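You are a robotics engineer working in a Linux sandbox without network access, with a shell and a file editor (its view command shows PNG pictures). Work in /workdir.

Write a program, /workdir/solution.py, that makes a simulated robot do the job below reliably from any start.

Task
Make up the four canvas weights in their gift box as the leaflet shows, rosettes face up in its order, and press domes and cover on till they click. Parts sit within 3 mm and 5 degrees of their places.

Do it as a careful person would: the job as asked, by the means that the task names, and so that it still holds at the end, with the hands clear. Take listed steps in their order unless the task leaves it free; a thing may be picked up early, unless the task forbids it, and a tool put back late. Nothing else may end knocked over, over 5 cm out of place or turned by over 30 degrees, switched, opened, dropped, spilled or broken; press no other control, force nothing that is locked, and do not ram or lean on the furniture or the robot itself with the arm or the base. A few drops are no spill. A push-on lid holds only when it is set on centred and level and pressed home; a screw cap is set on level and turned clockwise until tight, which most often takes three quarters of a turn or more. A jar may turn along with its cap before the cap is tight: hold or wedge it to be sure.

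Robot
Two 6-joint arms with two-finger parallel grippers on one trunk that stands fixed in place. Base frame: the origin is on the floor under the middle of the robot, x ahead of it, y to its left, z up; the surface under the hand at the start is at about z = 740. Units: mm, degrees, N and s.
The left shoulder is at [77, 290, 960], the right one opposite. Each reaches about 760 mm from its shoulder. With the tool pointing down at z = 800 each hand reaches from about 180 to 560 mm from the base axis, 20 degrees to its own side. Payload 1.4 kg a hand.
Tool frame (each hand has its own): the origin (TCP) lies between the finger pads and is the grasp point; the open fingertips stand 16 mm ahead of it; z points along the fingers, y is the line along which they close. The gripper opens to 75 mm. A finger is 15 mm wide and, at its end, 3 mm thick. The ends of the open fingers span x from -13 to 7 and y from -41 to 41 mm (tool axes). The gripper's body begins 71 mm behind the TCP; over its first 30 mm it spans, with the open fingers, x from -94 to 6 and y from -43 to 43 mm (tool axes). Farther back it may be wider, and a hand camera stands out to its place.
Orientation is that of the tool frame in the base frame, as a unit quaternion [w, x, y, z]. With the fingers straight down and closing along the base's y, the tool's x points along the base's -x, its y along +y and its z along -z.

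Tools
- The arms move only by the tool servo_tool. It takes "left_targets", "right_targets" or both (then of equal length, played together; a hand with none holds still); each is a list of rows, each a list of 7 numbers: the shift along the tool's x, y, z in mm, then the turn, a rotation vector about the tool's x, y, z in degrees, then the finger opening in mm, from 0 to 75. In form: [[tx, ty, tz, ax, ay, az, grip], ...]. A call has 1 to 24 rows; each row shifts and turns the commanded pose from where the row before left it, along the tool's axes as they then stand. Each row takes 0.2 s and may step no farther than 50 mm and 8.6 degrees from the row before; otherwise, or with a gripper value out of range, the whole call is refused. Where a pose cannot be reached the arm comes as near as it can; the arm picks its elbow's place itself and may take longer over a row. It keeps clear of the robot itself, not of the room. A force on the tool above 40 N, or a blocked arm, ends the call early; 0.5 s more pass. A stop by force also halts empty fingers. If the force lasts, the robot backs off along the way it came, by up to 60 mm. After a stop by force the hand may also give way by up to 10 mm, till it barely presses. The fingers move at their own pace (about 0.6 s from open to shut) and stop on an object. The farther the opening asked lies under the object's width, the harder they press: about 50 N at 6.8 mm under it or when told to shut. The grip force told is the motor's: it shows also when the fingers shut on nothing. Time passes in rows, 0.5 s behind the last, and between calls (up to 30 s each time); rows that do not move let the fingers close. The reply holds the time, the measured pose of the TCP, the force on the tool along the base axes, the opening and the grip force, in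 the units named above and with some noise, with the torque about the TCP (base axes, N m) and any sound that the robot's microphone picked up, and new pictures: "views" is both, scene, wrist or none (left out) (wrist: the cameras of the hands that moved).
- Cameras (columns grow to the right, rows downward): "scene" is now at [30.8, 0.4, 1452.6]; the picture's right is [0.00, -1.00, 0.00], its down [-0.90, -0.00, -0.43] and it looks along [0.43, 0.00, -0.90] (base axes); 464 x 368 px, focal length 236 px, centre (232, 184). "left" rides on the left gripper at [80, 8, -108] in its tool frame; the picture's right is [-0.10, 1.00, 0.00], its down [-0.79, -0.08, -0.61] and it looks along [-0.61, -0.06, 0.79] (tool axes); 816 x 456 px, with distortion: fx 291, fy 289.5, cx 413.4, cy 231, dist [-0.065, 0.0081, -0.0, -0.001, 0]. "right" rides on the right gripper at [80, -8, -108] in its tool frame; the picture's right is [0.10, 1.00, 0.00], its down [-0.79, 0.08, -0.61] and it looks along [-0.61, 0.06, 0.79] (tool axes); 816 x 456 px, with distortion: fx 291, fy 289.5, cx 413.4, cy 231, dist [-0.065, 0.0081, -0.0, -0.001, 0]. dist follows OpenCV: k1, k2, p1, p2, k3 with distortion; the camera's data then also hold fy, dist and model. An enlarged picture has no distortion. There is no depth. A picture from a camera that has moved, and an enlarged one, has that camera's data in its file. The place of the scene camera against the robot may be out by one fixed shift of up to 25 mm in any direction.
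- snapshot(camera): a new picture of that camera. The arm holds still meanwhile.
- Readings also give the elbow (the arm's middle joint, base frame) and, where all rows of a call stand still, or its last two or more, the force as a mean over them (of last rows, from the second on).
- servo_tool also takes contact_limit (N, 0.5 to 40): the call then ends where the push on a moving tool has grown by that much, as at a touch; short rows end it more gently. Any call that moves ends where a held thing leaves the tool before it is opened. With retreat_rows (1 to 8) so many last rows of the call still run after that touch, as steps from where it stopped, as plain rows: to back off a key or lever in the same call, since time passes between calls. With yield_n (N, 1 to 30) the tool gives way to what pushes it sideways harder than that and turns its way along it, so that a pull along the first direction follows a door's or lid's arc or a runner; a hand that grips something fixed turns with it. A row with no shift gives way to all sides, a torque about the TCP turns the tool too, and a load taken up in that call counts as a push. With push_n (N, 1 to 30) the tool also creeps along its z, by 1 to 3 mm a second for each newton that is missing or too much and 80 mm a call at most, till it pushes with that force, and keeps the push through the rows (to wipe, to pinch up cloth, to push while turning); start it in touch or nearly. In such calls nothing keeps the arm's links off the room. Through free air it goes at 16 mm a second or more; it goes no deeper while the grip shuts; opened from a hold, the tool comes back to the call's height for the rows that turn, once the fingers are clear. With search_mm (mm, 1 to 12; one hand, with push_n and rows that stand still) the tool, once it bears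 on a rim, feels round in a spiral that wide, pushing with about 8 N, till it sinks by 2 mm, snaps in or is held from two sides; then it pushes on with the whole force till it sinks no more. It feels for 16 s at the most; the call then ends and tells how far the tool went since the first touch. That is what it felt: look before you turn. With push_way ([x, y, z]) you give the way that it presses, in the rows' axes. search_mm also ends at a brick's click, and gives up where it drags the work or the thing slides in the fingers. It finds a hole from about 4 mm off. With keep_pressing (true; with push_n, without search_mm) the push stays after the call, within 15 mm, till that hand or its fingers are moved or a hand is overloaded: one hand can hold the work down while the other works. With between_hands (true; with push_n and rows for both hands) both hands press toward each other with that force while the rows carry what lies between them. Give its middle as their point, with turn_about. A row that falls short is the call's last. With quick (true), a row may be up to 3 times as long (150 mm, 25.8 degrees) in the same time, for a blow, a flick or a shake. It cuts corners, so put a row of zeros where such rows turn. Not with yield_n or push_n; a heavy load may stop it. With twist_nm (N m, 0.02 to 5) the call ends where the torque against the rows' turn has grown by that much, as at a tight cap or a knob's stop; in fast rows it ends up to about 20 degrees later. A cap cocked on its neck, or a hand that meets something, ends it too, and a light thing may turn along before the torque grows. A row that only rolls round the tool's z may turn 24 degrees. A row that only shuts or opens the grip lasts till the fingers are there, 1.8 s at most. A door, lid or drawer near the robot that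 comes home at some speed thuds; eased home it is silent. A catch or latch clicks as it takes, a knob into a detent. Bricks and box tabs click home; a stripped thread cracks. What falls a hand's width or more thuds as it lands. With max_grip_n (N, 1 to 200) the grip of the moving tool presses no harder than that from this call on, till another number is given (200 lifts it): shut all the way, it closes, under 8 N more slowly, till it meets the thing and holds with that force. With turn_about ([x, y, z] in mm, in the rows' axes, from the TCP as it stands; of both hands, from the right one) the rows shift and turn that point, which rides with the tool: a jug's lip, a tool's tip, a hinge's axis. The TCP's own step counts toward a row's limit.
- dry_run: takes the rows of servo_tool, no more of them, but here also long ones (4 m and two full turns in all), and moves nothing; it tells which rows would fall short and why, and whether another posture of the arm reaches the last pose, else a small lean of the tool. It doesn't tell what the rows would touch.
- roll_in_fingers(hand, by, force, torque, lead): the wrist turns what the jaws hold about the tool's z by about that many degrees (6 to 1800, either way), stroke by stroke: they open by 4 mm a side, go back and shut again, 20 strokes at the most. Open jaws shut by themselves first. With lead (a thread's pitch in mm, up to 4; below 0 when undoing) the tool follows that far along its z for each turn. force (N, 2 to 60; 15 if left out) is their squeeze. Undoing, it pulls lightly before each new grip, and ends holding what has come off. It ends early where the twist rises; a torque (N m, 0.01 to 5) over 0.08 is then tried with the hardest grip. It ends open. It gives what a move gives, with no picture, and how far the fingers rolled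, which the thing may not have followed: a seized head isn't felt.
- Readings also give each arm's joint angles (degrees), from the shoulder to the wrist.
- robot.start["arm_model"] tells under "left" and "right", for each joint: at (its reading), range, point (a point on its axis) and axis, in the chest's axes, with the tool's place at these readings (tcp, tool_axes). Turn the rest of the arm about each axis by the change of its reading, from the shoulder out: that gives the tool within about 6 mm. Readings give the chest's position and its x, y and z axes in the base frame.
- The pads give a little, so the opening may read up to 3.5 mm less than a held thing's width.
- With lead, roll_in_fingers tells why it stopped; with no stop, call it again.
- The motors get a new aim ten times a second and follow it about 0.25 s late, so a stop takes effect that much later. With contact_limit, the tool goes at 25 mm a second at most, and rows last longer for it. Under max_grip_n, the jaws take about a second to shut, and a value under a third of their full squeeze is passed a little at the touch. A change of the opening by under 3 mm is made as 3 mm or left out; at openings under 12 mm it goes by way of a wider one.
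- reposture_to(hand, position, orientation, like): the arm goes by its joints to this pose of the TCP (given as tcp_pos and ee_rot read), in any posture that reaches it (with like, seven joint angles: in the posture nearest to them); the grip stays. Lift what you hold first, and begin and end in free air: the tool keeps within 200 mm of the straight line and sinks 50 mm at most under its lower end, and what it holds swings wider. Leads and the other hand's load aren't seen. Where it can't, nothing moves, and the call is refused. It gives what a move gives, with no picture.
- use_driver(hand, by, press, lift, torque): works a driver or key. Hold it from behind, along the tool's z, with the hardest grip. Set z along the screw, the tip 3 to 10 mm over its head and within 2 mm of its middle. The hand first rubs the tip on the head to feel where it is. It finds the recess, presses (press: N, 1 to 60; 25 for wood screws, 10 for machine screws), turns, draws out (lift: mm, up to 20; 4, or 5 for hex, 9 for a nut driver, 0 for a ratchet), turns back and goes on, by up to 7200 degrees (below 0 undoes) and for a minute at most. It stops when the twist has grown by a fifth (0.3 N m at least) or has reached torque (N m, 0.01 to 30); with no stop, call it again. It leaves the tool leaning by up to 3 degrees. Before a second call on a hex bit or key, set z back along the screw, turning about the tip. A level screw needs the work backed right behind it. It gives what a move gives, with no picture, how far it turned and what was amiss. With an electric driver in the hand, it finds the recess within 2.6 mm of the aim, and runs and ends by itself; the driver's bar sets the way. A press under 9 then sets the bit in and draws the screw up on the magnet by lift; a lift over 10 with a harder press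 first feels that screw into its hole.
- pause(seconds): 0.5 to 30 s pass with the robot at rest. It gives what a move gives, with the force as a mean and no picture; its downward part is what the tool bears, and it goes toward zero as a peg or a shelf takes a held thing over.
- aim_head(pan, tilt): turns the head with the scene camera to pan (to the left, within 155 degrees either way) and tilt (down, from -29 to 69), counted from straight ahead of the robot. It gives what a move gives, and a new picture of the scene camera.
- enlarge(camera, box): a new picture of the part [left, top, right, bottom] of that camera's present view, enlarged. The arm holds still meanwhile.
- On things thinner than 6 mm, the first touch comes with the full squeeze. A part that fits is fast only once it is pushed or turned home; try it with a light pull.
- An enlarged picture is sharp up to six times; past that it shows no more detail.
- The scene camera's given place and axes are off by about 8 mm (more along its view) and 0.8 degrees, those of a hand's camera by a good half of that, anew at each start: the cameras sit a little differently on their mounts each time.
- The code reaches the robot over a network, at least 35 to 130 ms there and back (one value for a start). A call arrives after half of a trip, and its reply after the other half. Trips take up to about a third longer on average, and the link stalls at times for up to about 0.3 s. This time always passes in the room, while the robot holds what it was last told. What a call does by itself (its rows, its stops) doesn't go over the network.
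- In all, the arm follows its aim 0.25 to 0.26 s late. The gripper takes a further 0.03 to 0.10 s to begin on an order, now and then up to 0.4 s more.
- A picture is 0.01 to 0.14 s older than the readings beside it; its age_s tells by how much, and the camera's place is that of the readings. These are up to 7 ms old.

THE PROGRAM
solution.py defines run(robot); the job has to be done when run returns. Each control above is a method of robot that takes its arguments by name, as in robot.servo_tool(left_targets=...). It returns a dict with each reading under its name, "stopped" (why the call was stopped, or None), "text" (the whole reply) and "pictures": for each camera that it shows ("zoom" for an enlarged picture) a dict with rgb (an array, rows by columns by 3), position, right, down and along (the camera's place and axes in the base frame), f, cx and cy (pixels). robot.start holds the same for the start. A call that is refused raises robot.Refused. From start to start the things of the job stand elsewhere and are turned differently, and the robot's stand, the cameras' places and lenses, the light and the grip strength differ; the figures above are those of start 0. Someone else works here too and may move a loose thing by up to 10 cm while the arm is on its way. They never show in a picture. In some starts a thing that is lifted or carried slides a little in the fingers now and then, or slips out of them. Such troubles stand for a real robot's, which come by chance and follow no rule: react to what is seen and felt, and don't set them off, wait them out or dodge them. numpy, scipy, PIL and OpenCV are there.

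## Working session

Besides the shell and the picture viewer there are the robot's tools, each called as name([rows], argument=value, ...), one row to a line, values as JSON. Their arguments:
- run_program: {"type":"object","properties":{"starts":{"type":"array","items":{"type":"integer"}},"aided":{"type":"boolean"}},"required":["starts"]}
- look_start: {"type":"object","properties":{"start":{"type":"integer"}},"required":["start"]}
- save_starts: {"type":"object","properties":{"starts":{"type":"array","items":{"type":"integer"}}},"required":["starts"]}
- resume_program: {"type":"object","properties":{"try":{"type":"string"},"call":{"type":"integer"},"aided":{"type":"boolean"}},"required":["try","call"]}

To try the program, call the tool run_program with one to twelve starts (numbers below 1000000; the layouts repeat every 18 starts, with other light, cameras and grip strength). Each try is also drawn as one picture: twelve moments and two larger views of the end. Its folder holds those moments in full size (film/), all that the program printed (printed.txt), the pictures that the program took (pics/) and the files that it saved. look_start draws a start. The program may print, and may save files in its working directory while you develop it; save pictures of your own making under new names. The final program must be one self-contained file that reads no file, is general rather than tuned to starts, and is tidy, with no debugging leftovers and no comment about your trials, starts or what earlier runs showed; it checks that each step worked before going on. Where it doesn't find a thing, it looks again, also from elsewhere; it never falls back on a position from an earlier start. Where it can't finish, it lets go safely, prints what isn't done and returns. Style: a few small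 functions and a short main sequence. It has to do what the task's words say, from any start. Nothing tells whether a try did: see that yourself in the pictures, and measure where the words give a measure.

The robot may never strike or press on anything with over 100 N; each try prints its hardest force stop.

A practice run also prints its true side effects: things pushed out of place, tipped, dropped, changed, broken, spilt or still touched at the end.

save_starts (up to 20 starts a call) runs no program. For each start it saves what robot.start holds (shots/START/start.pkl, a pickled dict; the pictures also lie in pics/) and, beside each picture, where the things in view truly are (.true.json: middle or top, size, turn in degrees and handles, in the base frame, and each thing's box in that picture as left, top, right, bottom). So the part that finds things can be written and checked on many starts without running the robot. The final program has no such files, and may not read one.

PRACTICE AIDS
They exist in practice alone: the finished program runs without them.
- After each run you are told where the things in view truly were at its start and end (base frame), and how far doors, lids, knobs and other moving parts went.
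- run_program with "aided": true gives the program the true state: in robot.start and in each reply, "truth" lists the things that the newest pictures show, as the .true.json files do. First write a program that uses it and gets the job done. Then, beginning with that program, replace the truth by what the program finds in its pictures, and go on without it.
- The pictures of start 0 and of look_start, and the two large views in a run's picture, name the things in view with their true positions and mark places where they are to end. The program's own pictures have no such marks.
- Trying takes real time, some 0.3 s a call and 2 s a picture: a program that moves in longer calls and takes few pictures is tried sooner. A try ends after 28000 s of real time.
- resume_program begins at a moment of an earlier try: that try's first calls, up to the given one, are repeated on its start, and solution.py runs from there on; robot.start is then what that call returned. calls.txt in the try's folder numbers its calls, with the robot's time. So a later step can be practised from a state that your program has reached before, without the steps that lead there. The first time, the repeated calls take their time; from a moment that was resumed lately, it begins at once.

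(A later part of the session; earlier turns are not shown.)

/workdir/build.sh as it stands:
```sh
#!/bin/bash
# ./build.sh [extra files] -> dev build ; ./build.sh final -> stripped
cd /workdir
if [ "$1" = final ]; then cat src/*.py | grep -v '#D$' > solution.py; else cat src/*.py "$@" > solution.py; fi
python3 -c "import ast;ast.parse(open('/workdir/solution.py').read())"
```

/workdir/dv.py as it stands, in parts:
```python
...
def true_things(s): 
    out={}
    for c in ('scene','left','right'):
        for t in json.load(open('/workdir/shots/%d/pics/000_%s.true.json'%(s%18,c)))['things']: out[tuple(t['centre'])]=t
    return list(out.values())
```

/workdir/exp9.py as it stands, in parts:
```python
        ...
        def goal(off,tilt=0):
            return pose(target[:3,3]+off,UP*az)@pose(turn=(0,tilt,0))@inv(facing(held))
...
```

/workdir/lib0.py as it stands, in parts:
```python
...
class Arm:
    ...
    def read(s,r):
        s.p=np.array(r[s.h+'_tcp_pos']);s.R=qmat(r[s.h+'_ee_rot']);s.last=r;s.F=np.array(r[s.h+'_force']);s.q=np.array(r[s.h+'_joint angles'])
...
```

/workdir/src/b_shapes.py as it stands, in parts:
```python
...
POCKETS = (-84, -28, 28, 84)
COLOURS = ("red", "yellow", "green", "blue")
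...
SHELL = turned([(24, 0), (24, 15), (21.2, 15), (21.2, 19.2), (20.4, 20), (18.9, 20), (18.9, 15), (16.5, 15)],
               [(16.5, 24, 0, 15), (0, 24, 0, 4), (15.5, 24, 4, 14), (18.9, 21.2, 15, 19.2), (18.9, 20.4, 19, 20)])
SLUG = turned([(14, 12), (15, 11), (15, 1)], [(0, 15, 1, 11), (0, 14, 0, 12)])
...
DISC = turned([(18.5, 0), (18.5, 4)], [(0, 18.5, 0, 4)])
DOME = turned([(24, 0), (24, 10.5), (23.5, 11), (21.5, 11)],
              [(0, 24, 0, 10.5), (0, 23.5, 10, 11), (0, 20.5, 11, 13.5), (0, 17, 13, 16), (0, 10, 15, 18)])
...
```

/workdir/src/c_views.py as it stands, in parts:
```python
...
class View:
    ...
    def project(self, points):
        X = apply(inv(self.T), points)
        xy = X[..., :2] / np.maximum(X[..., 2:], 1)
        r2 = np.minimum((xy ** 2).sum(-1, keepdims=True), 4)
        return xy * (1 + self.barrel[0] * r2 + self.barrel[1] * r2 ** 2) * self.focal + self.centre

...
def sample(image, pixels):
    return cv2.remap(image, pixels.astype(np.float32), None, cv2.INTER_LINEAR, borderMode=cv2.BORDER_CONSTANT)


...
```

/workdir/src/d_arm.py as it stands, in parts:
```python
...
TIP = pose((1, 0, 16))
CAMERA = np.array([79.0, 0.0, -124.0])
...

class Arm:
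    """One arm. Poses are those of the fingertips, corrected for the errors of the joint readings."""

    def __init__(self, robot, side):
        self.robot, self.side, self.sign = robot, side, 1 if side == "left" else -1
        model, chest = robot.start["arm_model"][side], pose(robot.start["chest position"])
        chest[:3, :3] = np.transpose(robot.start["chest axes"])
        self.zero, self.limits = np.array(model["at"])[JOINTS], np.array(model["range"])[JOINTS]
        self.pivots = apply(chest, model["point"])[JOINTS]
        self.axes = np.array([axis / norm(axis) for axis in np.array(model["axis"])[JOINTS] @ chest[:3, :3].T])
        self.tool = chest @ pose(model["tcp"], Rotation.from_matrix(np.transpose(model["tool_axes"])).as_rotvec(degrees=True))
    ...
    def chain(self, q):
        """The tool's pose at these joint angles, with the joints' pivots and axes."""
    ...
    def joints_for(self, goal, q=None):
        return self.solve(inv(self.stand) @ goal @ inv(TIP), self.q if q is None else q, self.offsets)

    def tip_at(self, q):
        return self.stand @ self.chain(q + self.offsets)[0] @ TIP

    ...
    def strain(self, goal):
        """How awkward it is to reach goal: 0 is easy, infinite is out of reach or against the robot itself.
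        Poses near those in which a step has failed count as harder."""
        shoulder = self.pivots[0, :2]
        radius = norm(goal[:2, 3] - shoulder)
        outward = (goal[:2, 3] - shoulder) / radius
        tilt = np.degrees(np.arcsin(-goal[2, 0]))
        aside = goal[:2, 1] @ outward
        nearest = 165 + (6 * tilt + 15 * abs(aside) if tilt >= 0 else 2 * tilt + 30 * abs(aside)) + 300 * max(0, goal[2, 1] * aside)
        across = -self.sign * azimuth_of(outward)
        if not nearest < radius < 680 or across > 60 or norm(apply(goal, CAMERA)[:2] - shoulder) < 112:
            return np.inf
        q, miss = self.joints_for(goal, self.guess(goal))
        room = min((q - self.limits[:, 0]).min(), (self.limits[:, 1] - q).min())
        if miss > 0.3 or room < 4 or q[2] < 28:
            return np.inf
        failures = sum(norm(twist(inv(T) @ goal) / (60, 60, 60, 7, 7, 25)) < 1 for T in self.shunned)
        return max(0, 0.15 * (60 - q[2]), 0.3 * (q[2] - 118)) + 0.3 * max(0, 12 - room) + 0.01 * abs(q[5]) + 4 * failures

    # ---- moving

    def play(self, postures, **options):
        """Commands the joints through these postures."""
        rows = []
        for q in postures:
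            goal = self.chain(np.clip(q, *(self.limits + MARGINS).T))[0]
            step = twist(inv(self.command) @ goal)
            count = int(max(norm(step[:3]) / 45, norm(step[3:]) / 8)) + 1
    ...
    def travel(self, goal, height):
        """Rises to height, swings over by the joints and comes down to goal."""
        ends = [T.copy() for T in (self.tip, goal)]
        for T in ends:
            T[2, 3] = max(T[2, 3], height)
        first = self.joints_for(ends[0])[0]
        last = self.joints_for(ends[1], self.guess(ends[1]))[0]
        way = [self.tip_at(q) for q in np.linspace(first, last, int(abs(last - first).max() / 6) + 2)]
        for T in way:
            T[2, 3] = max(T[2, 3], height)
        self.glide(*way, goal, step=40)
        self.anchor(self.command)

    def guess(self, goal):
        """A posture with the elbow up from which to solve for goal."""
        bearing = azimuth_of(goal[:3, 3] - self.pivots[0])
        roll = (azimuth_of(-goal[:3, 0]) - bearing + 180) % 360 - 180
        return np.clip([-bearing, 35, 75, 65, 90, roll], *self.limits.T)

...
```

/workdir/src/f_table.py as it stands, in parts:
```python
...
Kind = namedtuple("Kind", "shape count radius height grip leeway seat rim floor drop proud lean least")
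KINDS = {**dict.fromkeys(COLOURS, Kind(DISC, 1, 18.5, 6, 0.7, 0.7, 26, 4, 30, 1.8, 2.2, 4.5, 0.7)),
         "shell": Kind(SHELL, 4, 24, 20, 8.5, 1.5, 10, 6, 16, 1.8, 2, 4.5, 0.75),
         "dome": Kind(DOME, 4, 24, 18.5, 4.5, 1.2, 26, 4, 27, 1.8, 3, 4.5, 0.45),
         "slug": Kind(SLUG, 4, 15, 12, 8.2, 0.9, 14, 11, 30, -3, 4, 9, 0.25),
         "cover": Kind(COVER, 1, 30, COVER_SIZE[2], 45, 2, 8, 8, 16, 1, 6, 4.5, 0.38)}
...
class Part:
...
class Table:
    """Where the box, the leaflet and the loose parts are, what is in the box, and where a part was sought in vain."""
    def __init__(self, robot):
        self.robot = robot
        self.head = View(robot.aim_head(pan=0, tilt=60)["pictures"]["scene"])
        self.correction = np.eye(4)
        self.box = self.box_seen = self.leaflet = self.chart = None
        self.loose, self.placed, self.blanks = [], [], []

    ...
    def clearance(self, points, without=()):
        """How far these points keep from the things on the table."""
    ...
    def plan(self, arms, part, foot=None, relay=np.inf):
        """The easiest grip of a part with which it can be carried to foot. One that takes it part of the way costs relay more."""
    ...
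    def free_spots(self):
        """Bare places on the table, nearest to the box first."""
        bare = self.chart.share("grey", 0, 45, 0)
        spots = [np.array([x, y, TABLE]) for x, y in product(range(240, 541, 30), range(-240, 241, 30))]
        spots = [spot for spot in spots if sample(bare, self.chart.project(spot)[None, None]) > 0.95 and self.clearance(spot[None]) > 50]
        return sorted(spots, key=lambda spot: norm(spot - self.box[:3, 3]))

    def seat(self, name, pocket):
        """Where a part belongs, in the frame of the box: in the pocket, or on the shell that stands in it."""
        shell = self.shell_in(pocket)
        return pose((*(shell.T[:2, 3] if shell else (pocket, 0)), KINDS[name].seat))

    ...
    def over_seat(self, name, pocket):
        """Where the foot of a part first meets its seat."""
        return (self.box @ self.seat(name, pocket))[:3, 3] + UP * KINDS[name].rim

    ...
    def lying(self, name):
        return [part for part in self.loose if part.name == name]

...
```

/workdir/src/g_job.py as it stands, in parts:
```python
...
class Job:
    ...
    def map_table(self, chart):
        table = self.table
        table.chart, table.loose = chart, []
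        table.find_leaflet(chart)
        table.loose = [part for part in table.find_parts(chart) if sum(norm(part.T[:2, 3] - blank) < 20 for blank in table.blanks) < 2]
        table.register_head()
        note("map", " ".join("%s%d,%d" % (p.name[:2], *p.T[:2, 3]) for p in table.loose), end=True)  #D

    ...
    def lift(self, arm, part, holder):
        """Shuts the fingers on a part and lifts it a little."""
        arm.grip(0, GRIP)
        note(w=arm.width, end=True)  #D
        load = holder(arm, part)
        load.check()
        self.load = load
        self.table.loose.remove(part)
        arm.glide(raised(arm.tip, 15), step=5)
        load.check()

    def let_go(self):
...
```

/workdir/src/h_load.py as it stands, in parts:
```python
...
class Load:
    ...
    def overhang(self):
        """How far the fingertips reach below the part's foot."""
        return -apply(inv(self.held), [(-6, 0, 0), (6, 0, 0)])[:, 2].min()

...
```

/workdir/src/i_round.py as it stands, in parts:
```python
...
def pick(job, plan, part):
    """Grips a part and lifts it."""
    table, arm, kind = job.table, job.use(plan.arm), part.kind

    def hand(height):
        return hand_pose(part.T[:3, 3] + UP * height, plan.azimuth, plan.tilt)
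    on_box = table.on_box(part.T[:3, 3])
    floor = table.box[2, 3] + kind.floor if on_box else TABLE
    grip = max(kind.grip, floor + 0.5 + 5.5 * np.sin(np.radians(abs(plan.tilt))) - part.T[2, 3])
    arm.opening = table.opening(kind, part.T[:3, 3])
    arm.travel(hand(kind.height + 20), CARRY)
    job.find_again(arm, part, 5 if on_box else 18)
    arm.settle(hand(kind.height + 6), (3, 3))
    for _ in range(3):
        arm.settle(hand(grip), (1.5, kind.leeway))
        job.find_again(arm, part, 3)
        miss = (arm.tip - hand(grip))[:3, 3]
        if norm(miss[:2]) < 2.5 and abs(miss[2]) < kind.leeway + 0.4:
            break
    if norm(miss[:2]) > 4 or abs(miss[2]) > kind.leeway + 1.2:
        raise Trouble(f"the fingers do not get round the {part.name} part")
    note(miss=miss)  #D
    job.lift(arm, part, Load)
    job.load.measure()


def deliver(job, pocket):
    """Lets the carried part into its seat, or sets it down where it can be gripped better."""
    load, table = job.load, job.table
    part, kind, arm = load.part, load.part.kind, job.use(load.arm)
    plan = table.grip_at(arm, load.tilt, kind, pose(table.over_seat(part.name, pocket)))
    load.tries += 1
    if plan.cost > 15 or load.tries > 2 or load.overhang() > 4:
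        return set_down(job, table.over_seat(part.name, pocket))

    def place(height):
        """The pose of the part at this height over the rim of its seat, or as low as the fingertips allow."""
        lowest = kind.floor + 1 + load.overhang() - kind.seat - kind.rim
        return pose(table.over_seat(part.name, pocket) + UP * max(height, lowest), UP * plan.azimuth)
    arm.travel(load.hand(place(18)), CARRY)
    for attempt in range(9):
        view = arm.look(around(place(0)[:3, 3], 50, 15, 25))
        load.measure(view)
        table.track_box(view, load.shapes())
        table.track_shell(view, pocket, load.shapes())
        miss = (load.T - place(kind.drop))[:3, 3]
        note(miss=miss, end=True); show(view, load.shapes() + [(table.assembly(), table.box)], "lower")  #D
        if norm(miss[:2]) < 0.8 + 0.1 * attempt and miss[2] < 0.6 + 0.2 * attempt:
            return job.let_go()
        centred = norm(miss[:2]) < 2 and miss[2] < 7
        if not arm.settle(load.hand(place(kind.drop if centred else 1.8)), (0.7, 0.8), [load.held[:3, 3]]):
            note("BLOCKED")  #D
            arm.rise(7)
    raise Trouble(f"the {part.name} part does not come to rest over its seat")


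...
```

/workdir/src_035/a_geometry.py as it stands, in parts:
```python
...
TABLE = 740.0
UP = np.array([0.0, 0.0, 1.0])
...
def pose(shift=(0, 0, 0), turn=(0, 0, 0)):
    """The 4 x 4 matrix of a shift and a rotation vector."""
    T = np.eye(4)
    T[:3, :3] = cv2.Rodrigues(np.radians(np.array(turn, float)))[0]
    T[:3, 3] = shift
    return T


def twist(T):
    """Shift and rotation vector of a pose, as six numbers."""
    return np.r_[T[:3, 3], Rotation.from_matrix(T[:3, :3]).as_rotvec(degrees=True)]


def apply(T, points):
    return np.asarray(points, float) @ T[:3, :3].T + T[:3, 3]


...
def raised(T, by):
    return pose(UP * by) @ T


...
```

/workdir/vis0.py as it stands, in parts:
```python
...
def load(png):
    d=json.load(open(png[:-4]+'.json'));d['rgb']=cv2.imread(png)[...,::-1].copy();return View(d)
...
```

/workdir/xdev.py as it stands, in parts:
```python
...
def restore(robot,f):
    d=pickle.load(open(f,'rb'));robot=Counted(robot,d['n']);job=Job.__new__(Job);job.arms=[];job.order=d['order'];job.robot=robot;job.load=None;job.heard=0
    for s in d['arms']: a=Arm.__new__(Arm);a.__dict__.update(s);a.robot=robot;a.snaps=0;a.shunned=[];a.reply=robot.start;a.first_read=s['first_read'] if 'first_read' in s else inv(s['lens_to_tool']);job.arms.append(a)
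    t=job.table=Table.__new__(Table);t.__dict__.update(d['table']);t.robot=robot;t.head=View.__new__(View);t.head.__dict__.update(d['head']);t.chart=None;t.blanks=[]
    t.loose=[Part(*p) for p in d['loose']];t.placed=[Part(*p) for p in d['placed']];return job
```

View /tmp/m.jpg

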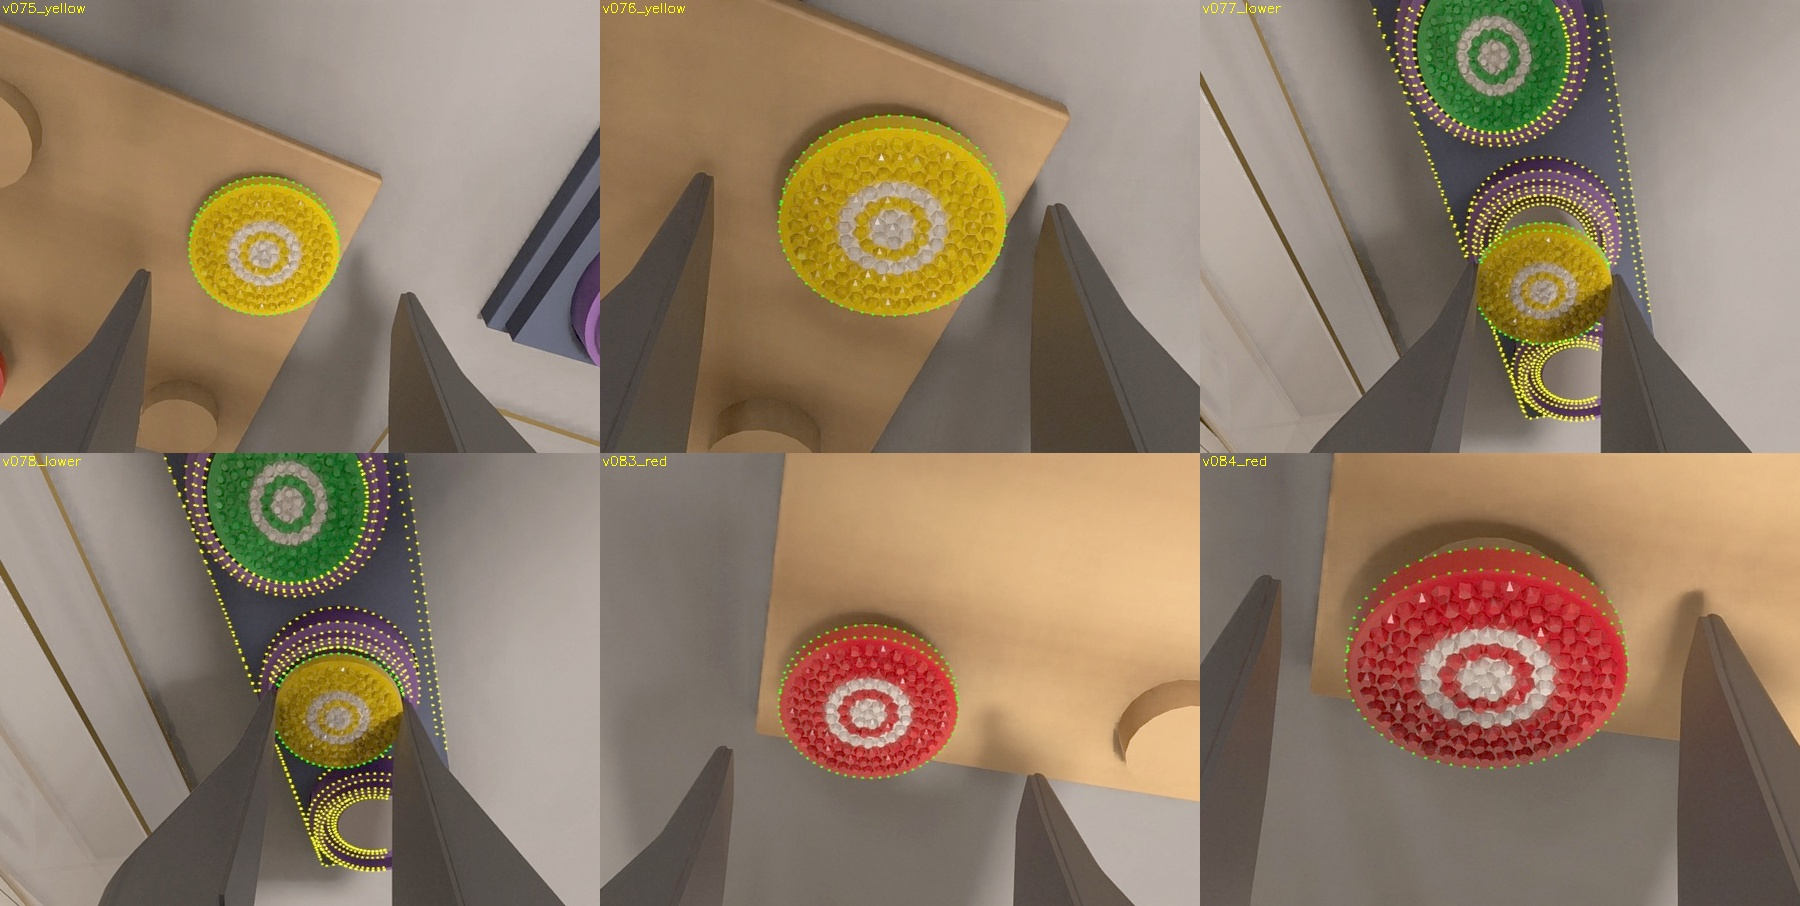

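```bash
cd /workdir && cp -r src src_039 && python3 - <<'EOF'
import re
def sub(f,a,b):
    s=open(f).read();assert s.count(a)==1,(f,a,s.count(a));open(f,'w').write(s.replace(a,b))
f='src/d_arm.py'
s=open(f).read()
i=s.index('        shoulder = self.pivots[0, :2]\n');j=s.index('    # ---- moving')
s=s[:i]+'''        shoulder = self.pivots[0, :2]
        if norm(goal[:2, 3] - shoulder) > 680 or norm(apply(goal, CAMERA)[:2] - shoulder) < 112 or beam_gap(goal) < -10:
            return np.inf
        q, miss = self.joints_for(goal, self.guess(goal))
        room, gap = min((q - self.limits[:, 0]).min(), (self.limits[:, 1] - q).min()), beam_gap(self.chain(q)[0] @ TIP)
        if miss > 0.3 or room < 4 or gap < 8 or not 28 < q[2] < 145:
            return np.inf
        failures = sum(norm(twist(inv(T) @ goal) / (60, 60, 60, 7, 7, 25)) < 1 for T in self.shunned)
        elbow = max(0, 0.15 * (60 - q[2]), 0.3 * (q[2] - 118))
        return elbow + 0.3 * max(0, 12 - room) + 0.2 * max(0, 25 - gap) + 0.01 * abs(q[5]) + 4 * failures

'''+s[j:]
open(f,'w').write(s)
sub(f,'''        way = [self.tip_at(q) for q in np.linspace(first, last, int(abs(last - first).max() / 6) + 2)]
        for T in way:
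            T[2, 3] = max(T[2, 3], height)
''','''        way = []
        for q in np.linspace(first, last, int(abs(last - first).max() / 6) + 2):
            T = self.tip_at(q)
            up = max(0, height - T[2, 3])
            way.append(pose((max(0, 15 - beam_gap(raised(self.chain(q)[0] @ TIP, up))), 0, up)) @ T)
''')
sub(f,'''"""Rises to height, swings over by the joints and comes down to goal."""''','''"""Rises to height, swings over by the joints, clear of the beam, and comes down to goal."""''')
sub(f,'''

class Arm:''','''HAND_BALLS = np.array([(x, side * y, z, radius) for x, y, z, radius in ((83, 9, -135, 26), (-17, 32, -59, 43), (-79, 44, -80, 30))
                       for side in (-1, 1)])


def beam_gap(tip):
    """How far a hand keeps from the beam on which the two arms stand."""
    x, y, z = apply(tip, HAND_BALLS[:, :3]).T
    beyond = np.c_[x - 154, abs(y) - 422, abs(z - 829) - 23]
    return (norm(beyond.clip(0), axis=1) + beyond.max(1).clip(None, 0) - HAND_BALLS[:, 3]).min()


class Arm:''')
f='src/f_table.py'
sub(f,'Kind(DISC, 1, 18.5, 6, 0.7, 0.7, 26,','Kind(DISC, 1, 18.5, 6, -1.5, 0.8, 26,')
sub(f,'Kind(SHELL, 4, 24, 20, 8.5, 1.5,','Kind(SHELL, 4, 24, 20, 4.5, 1.5,')
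sub(f,'Kind(DOME, 4, 24, 18.5, 4.5, 1.2,','Kind(DOME, 4, 24, 18.5, 2.5, 1.2,')
sub(f,'Kind(SLUG, 4, 15, 12, 8.2, 0.9, 14, 11, 30, -3, 4, 9, 0.25)','Kind(SLUG, 4, 15, 12, 3.5, 1.2, 14, 11, 30, 1.8, 4, 9, 0.25)')
sub(f,'''        spots = [spot for spot in spots if sample(bare, self.chart.project(spot)[None, None]) > 0.95 and self.clearance(spot[None]) > 50]
''','''        spots = [spot for spot in spots if sample(bare, self.chart.project(spot)[None, None]) > 0.95] + self.vacated
        spots = [spot for spot in spots if self.clearance(spot[None]) > 42]
''')
sub(f,'range(240, 541, 30), range(-240, 241, 30)','range(240, 541, 30), range(-300, 301, 30)')
sub(f,'self.loose, self.placed, self.blanks = [], [], []','self.loose, self.placed, self.blanks, self.vacated = [], [], [], []')
f='src/g_job.py'
sub(f,'table.chart, table.loose = chart, []','table.chart, table.loose, table.vacated = chart, [], []')
sub(f,'''        self.table.loose.remove(part)
''','''        self.table.loose.remove(part)
        if part.name not in COLOURS:
            self.table.vacated.append(np.r_[part.T[:2, 3], TABLE])
''')
f='src/i_round.py'
sub(f,'''    grip = max(kind.grip, floor + 0.5 + 5.5 * np.sin(np.radians(abs(plan.tilt))) - part.T[2, 3])
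''','''    dip = 5.5 * np.sin(np.radians(abs(plan.tilt)))
    grip = max(kind.grip + dip / 2, floor + 0.5 + dip - part.T[2, 3])
''')
sub(f,'load.overhang() > 4','load.overhang() > 6')
sub('xdev.py','t.blanks=[]','t.blanks=[];t.vacated=[]')
EOF
cat > m_plan2.py <<'EOF'
from dv import *
from multiprocessing import Pool
class R: start=pickle.load(open('shots/15/start.pkl','rb'))
arms=[Arm(R,'left'),Arm(R,'right')]
def one(s):
    t0=time.time();th=true_things(s)
    tb=Table.__new__(Table);tb.placed=[];tb.leaflet=None;tb.loose=[]
    t=[t for t in th if 'box' in t['name']][0];tb.box=pose([*t['centre'][:2],TABLE],UP*t['yaw']);k=0
    for t in th:
        n=[n for n in ('shell','slug','disc','dome') if n in t['name']]
        if n:
            n=n[0]
            if n=='disc': n=COLOURS[k%4];k+=1
            tb.loose.append(Part(n,pose([*t['centre'][:2],TABLE+14*(n in COLOURS)])))
    out='%2d box %s|'%(s,tb.box[:2,3])
    for stage in ('shell','slug','disc','dome'):
        for k in range(4):
            name=COLOURS[k] if stage=='disc' else stage;g=tb.over_seat(name,POCKETS[k])
            parts=sorted(tb.lying(name),key=lambda p:p.T[1,3])
            if not parts: continue
            rank=sum(tb.over_seat(name,x)[1]<g[1] for x in POCKETS if x>POCKETS[k]);p=parts[min(rank,len(parts)-1)]
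            pl=tb.plan(arms,p,g,relay=15)
            out+=' %s'%('X' if pl[0]==np.inf else '%s%d:%.0f'%(pl[1].side[0],pl[2],pl[0]));tb.loose.remove(p);tb.placed.append(Part(name,tb.seat(name,POCKETS[k])))
        out+=' |'
    return out+'%.0fs'%(time.time()-t0)
for o in Pool(4).map(one,range(18)): print(o)
EOF
nproc; OMP_NUM_THREADS=1 python3 m_plan2.py
```

```text
2
 0 box [373.  23.]| l-24:5 l-12:1 l-24:6 r-12:3 | l0:0 l-12:1 l0:0 r-12:3 | r20:2 r0:1 r0:0 r0:0 | l0:0 l0:2 r0:0 |15s
 1 box [536. -84.]| r28:4 l35:6 l41:8 r0:2 | l41:4 r28:3 l41:5 r10:2 | r35:4 r20:3 r35:4 r20:2 | l28:3 r20:3 r0:2 |40s
 2 box [465. -37.]| l-12:2 l0:1 r0:2 r0:1 | l0:1 l28:3 l28:3 l35:4 | r20:2 r0:1 r0:1 r0:0 | l0:1 r-12:2 r0:1 |19s
 3 box [455.  81.]| l0:0 l-12:2 l0:1 l0:1 | l0:1 l0:1 l0:1 l0:2 | r41:4 r28:3 r20:2 r10:2 | l0:0 l20:2 r20:3 |19s
 4 box [495. 144.]| l0:0 l20:3 l0:1 l0:1 | l0:1 l28:3 l0:1 l0:1 | r28:18 l28:3 r35:4 r28:3 | l0:1 r41:6 r35:5 |26s
 5 box [421.  65.]| l-12:1 l0:0 l0:0 r0:0 | l0:0 l0:2 l-24:3 l0:1 | r35:4 r20:2 r20:2 r0:0 | l0:1 r20:2 r-24:4 |19s
 6 box [430.   9.]| l0:1 l0:0 r10:1 r0:1 | l-24:4 l0:0 l28:3 r20:3 | r20:2 r0:1 r20:2 r0:1 | l0:0 l0:0 r-12:2 |15s
 7 box [469.  62.]| l0:0 l0:2 l-12:2 r0:1 | l0:1 l0:1 l0:1 r0:1 | r41:4 r28:3 r28:3 r10:1 | l0:0 l0:2 r20:2 |19s
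 8 box [455. 126.]| l0:1 l0:0 l0:0 l0:1 | l28:3 l-12:2 l0:0 l-12:2 | l41:6 l20:3 r28:3 r20:2 | l0:0 l28:4 r28:3 |30s
 9 box [452. 115.]| l0:0 l-12:2 l0:1 l-12:2 | l0:1 l0:1 l28:3 l20:2 | r41:5 r35:4 r35:4 r20:2 | l0:0 l20:2 r28:4 |23s
10 box [387. -13.]| l20:2 l-12:2 r-12:4 r0:0 | l0:0 l0:0 l10:1 r0:0 | r0:1 r0:0 r0:0 r0:0 | l0:1 r-12:2 r-24:7 |12s
11 box [437. -51.]| l-24:4 l0:1 r0:0 r0:0 | l35:4 l0:1 l20:2 r0:1 | r0:2 r0:1 r0:1 r0:0 | l10:1 r0:2 r10:2 |17s
12 box [395.  43.]| l0:0 l-12:1 l20:2 r28:4 | l0:3 l28:4 l0:0 l10:2 | r10:2 r0:1 r10:2 r0:1 | r0:1 r0:1 r0:2 |19s
13 box [340. -67.]| l-24:3 l0:0 r0:1 r0:0 | l0:0 l0:0 l10:1 l20:2 | r0:0 r-12:2 r0:0 r-12:1 | l0:0 r-24:7 r0:1 |12s
14 box [463.  42.]| l-12:2 l41:7 l0:1 r0:1 | l0:0 l0:1 l0:1 r0:1 | r35:4 r28:3 r20:2 r0:1 | l0:1 r28:4 r20:2 |23s
15 box [415.  11.]| l0:0 r20:3 l0:1 r0:0 | l-12:3 l20:2 l0:1 r0:0 | r20:2 r10:1 r20:3 r0:1 | r20:3 r-24:4 r0:0 |12s
16 box [361. 135.]| l-12:1 l-24:5 l-24:6 l-24:4 | l0:2 l0:0 l0:0 l0:0 | r35:4 l0:2 r20:2 r0:1 | l-12:1 l-12:3 l0:1 |16s
17 box [413. 135.]| l0:0 l20:4 l-12:2 l0:0 | l0:2 l0:0 l0:1 l28:3 | r20:2 r20:2 r35:4 l35:4 | r0:2 l0:1 r41:6 |13s
```

```bash
cd /workdir && ./build.sh xdev.py
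```

```text
(no output)
```

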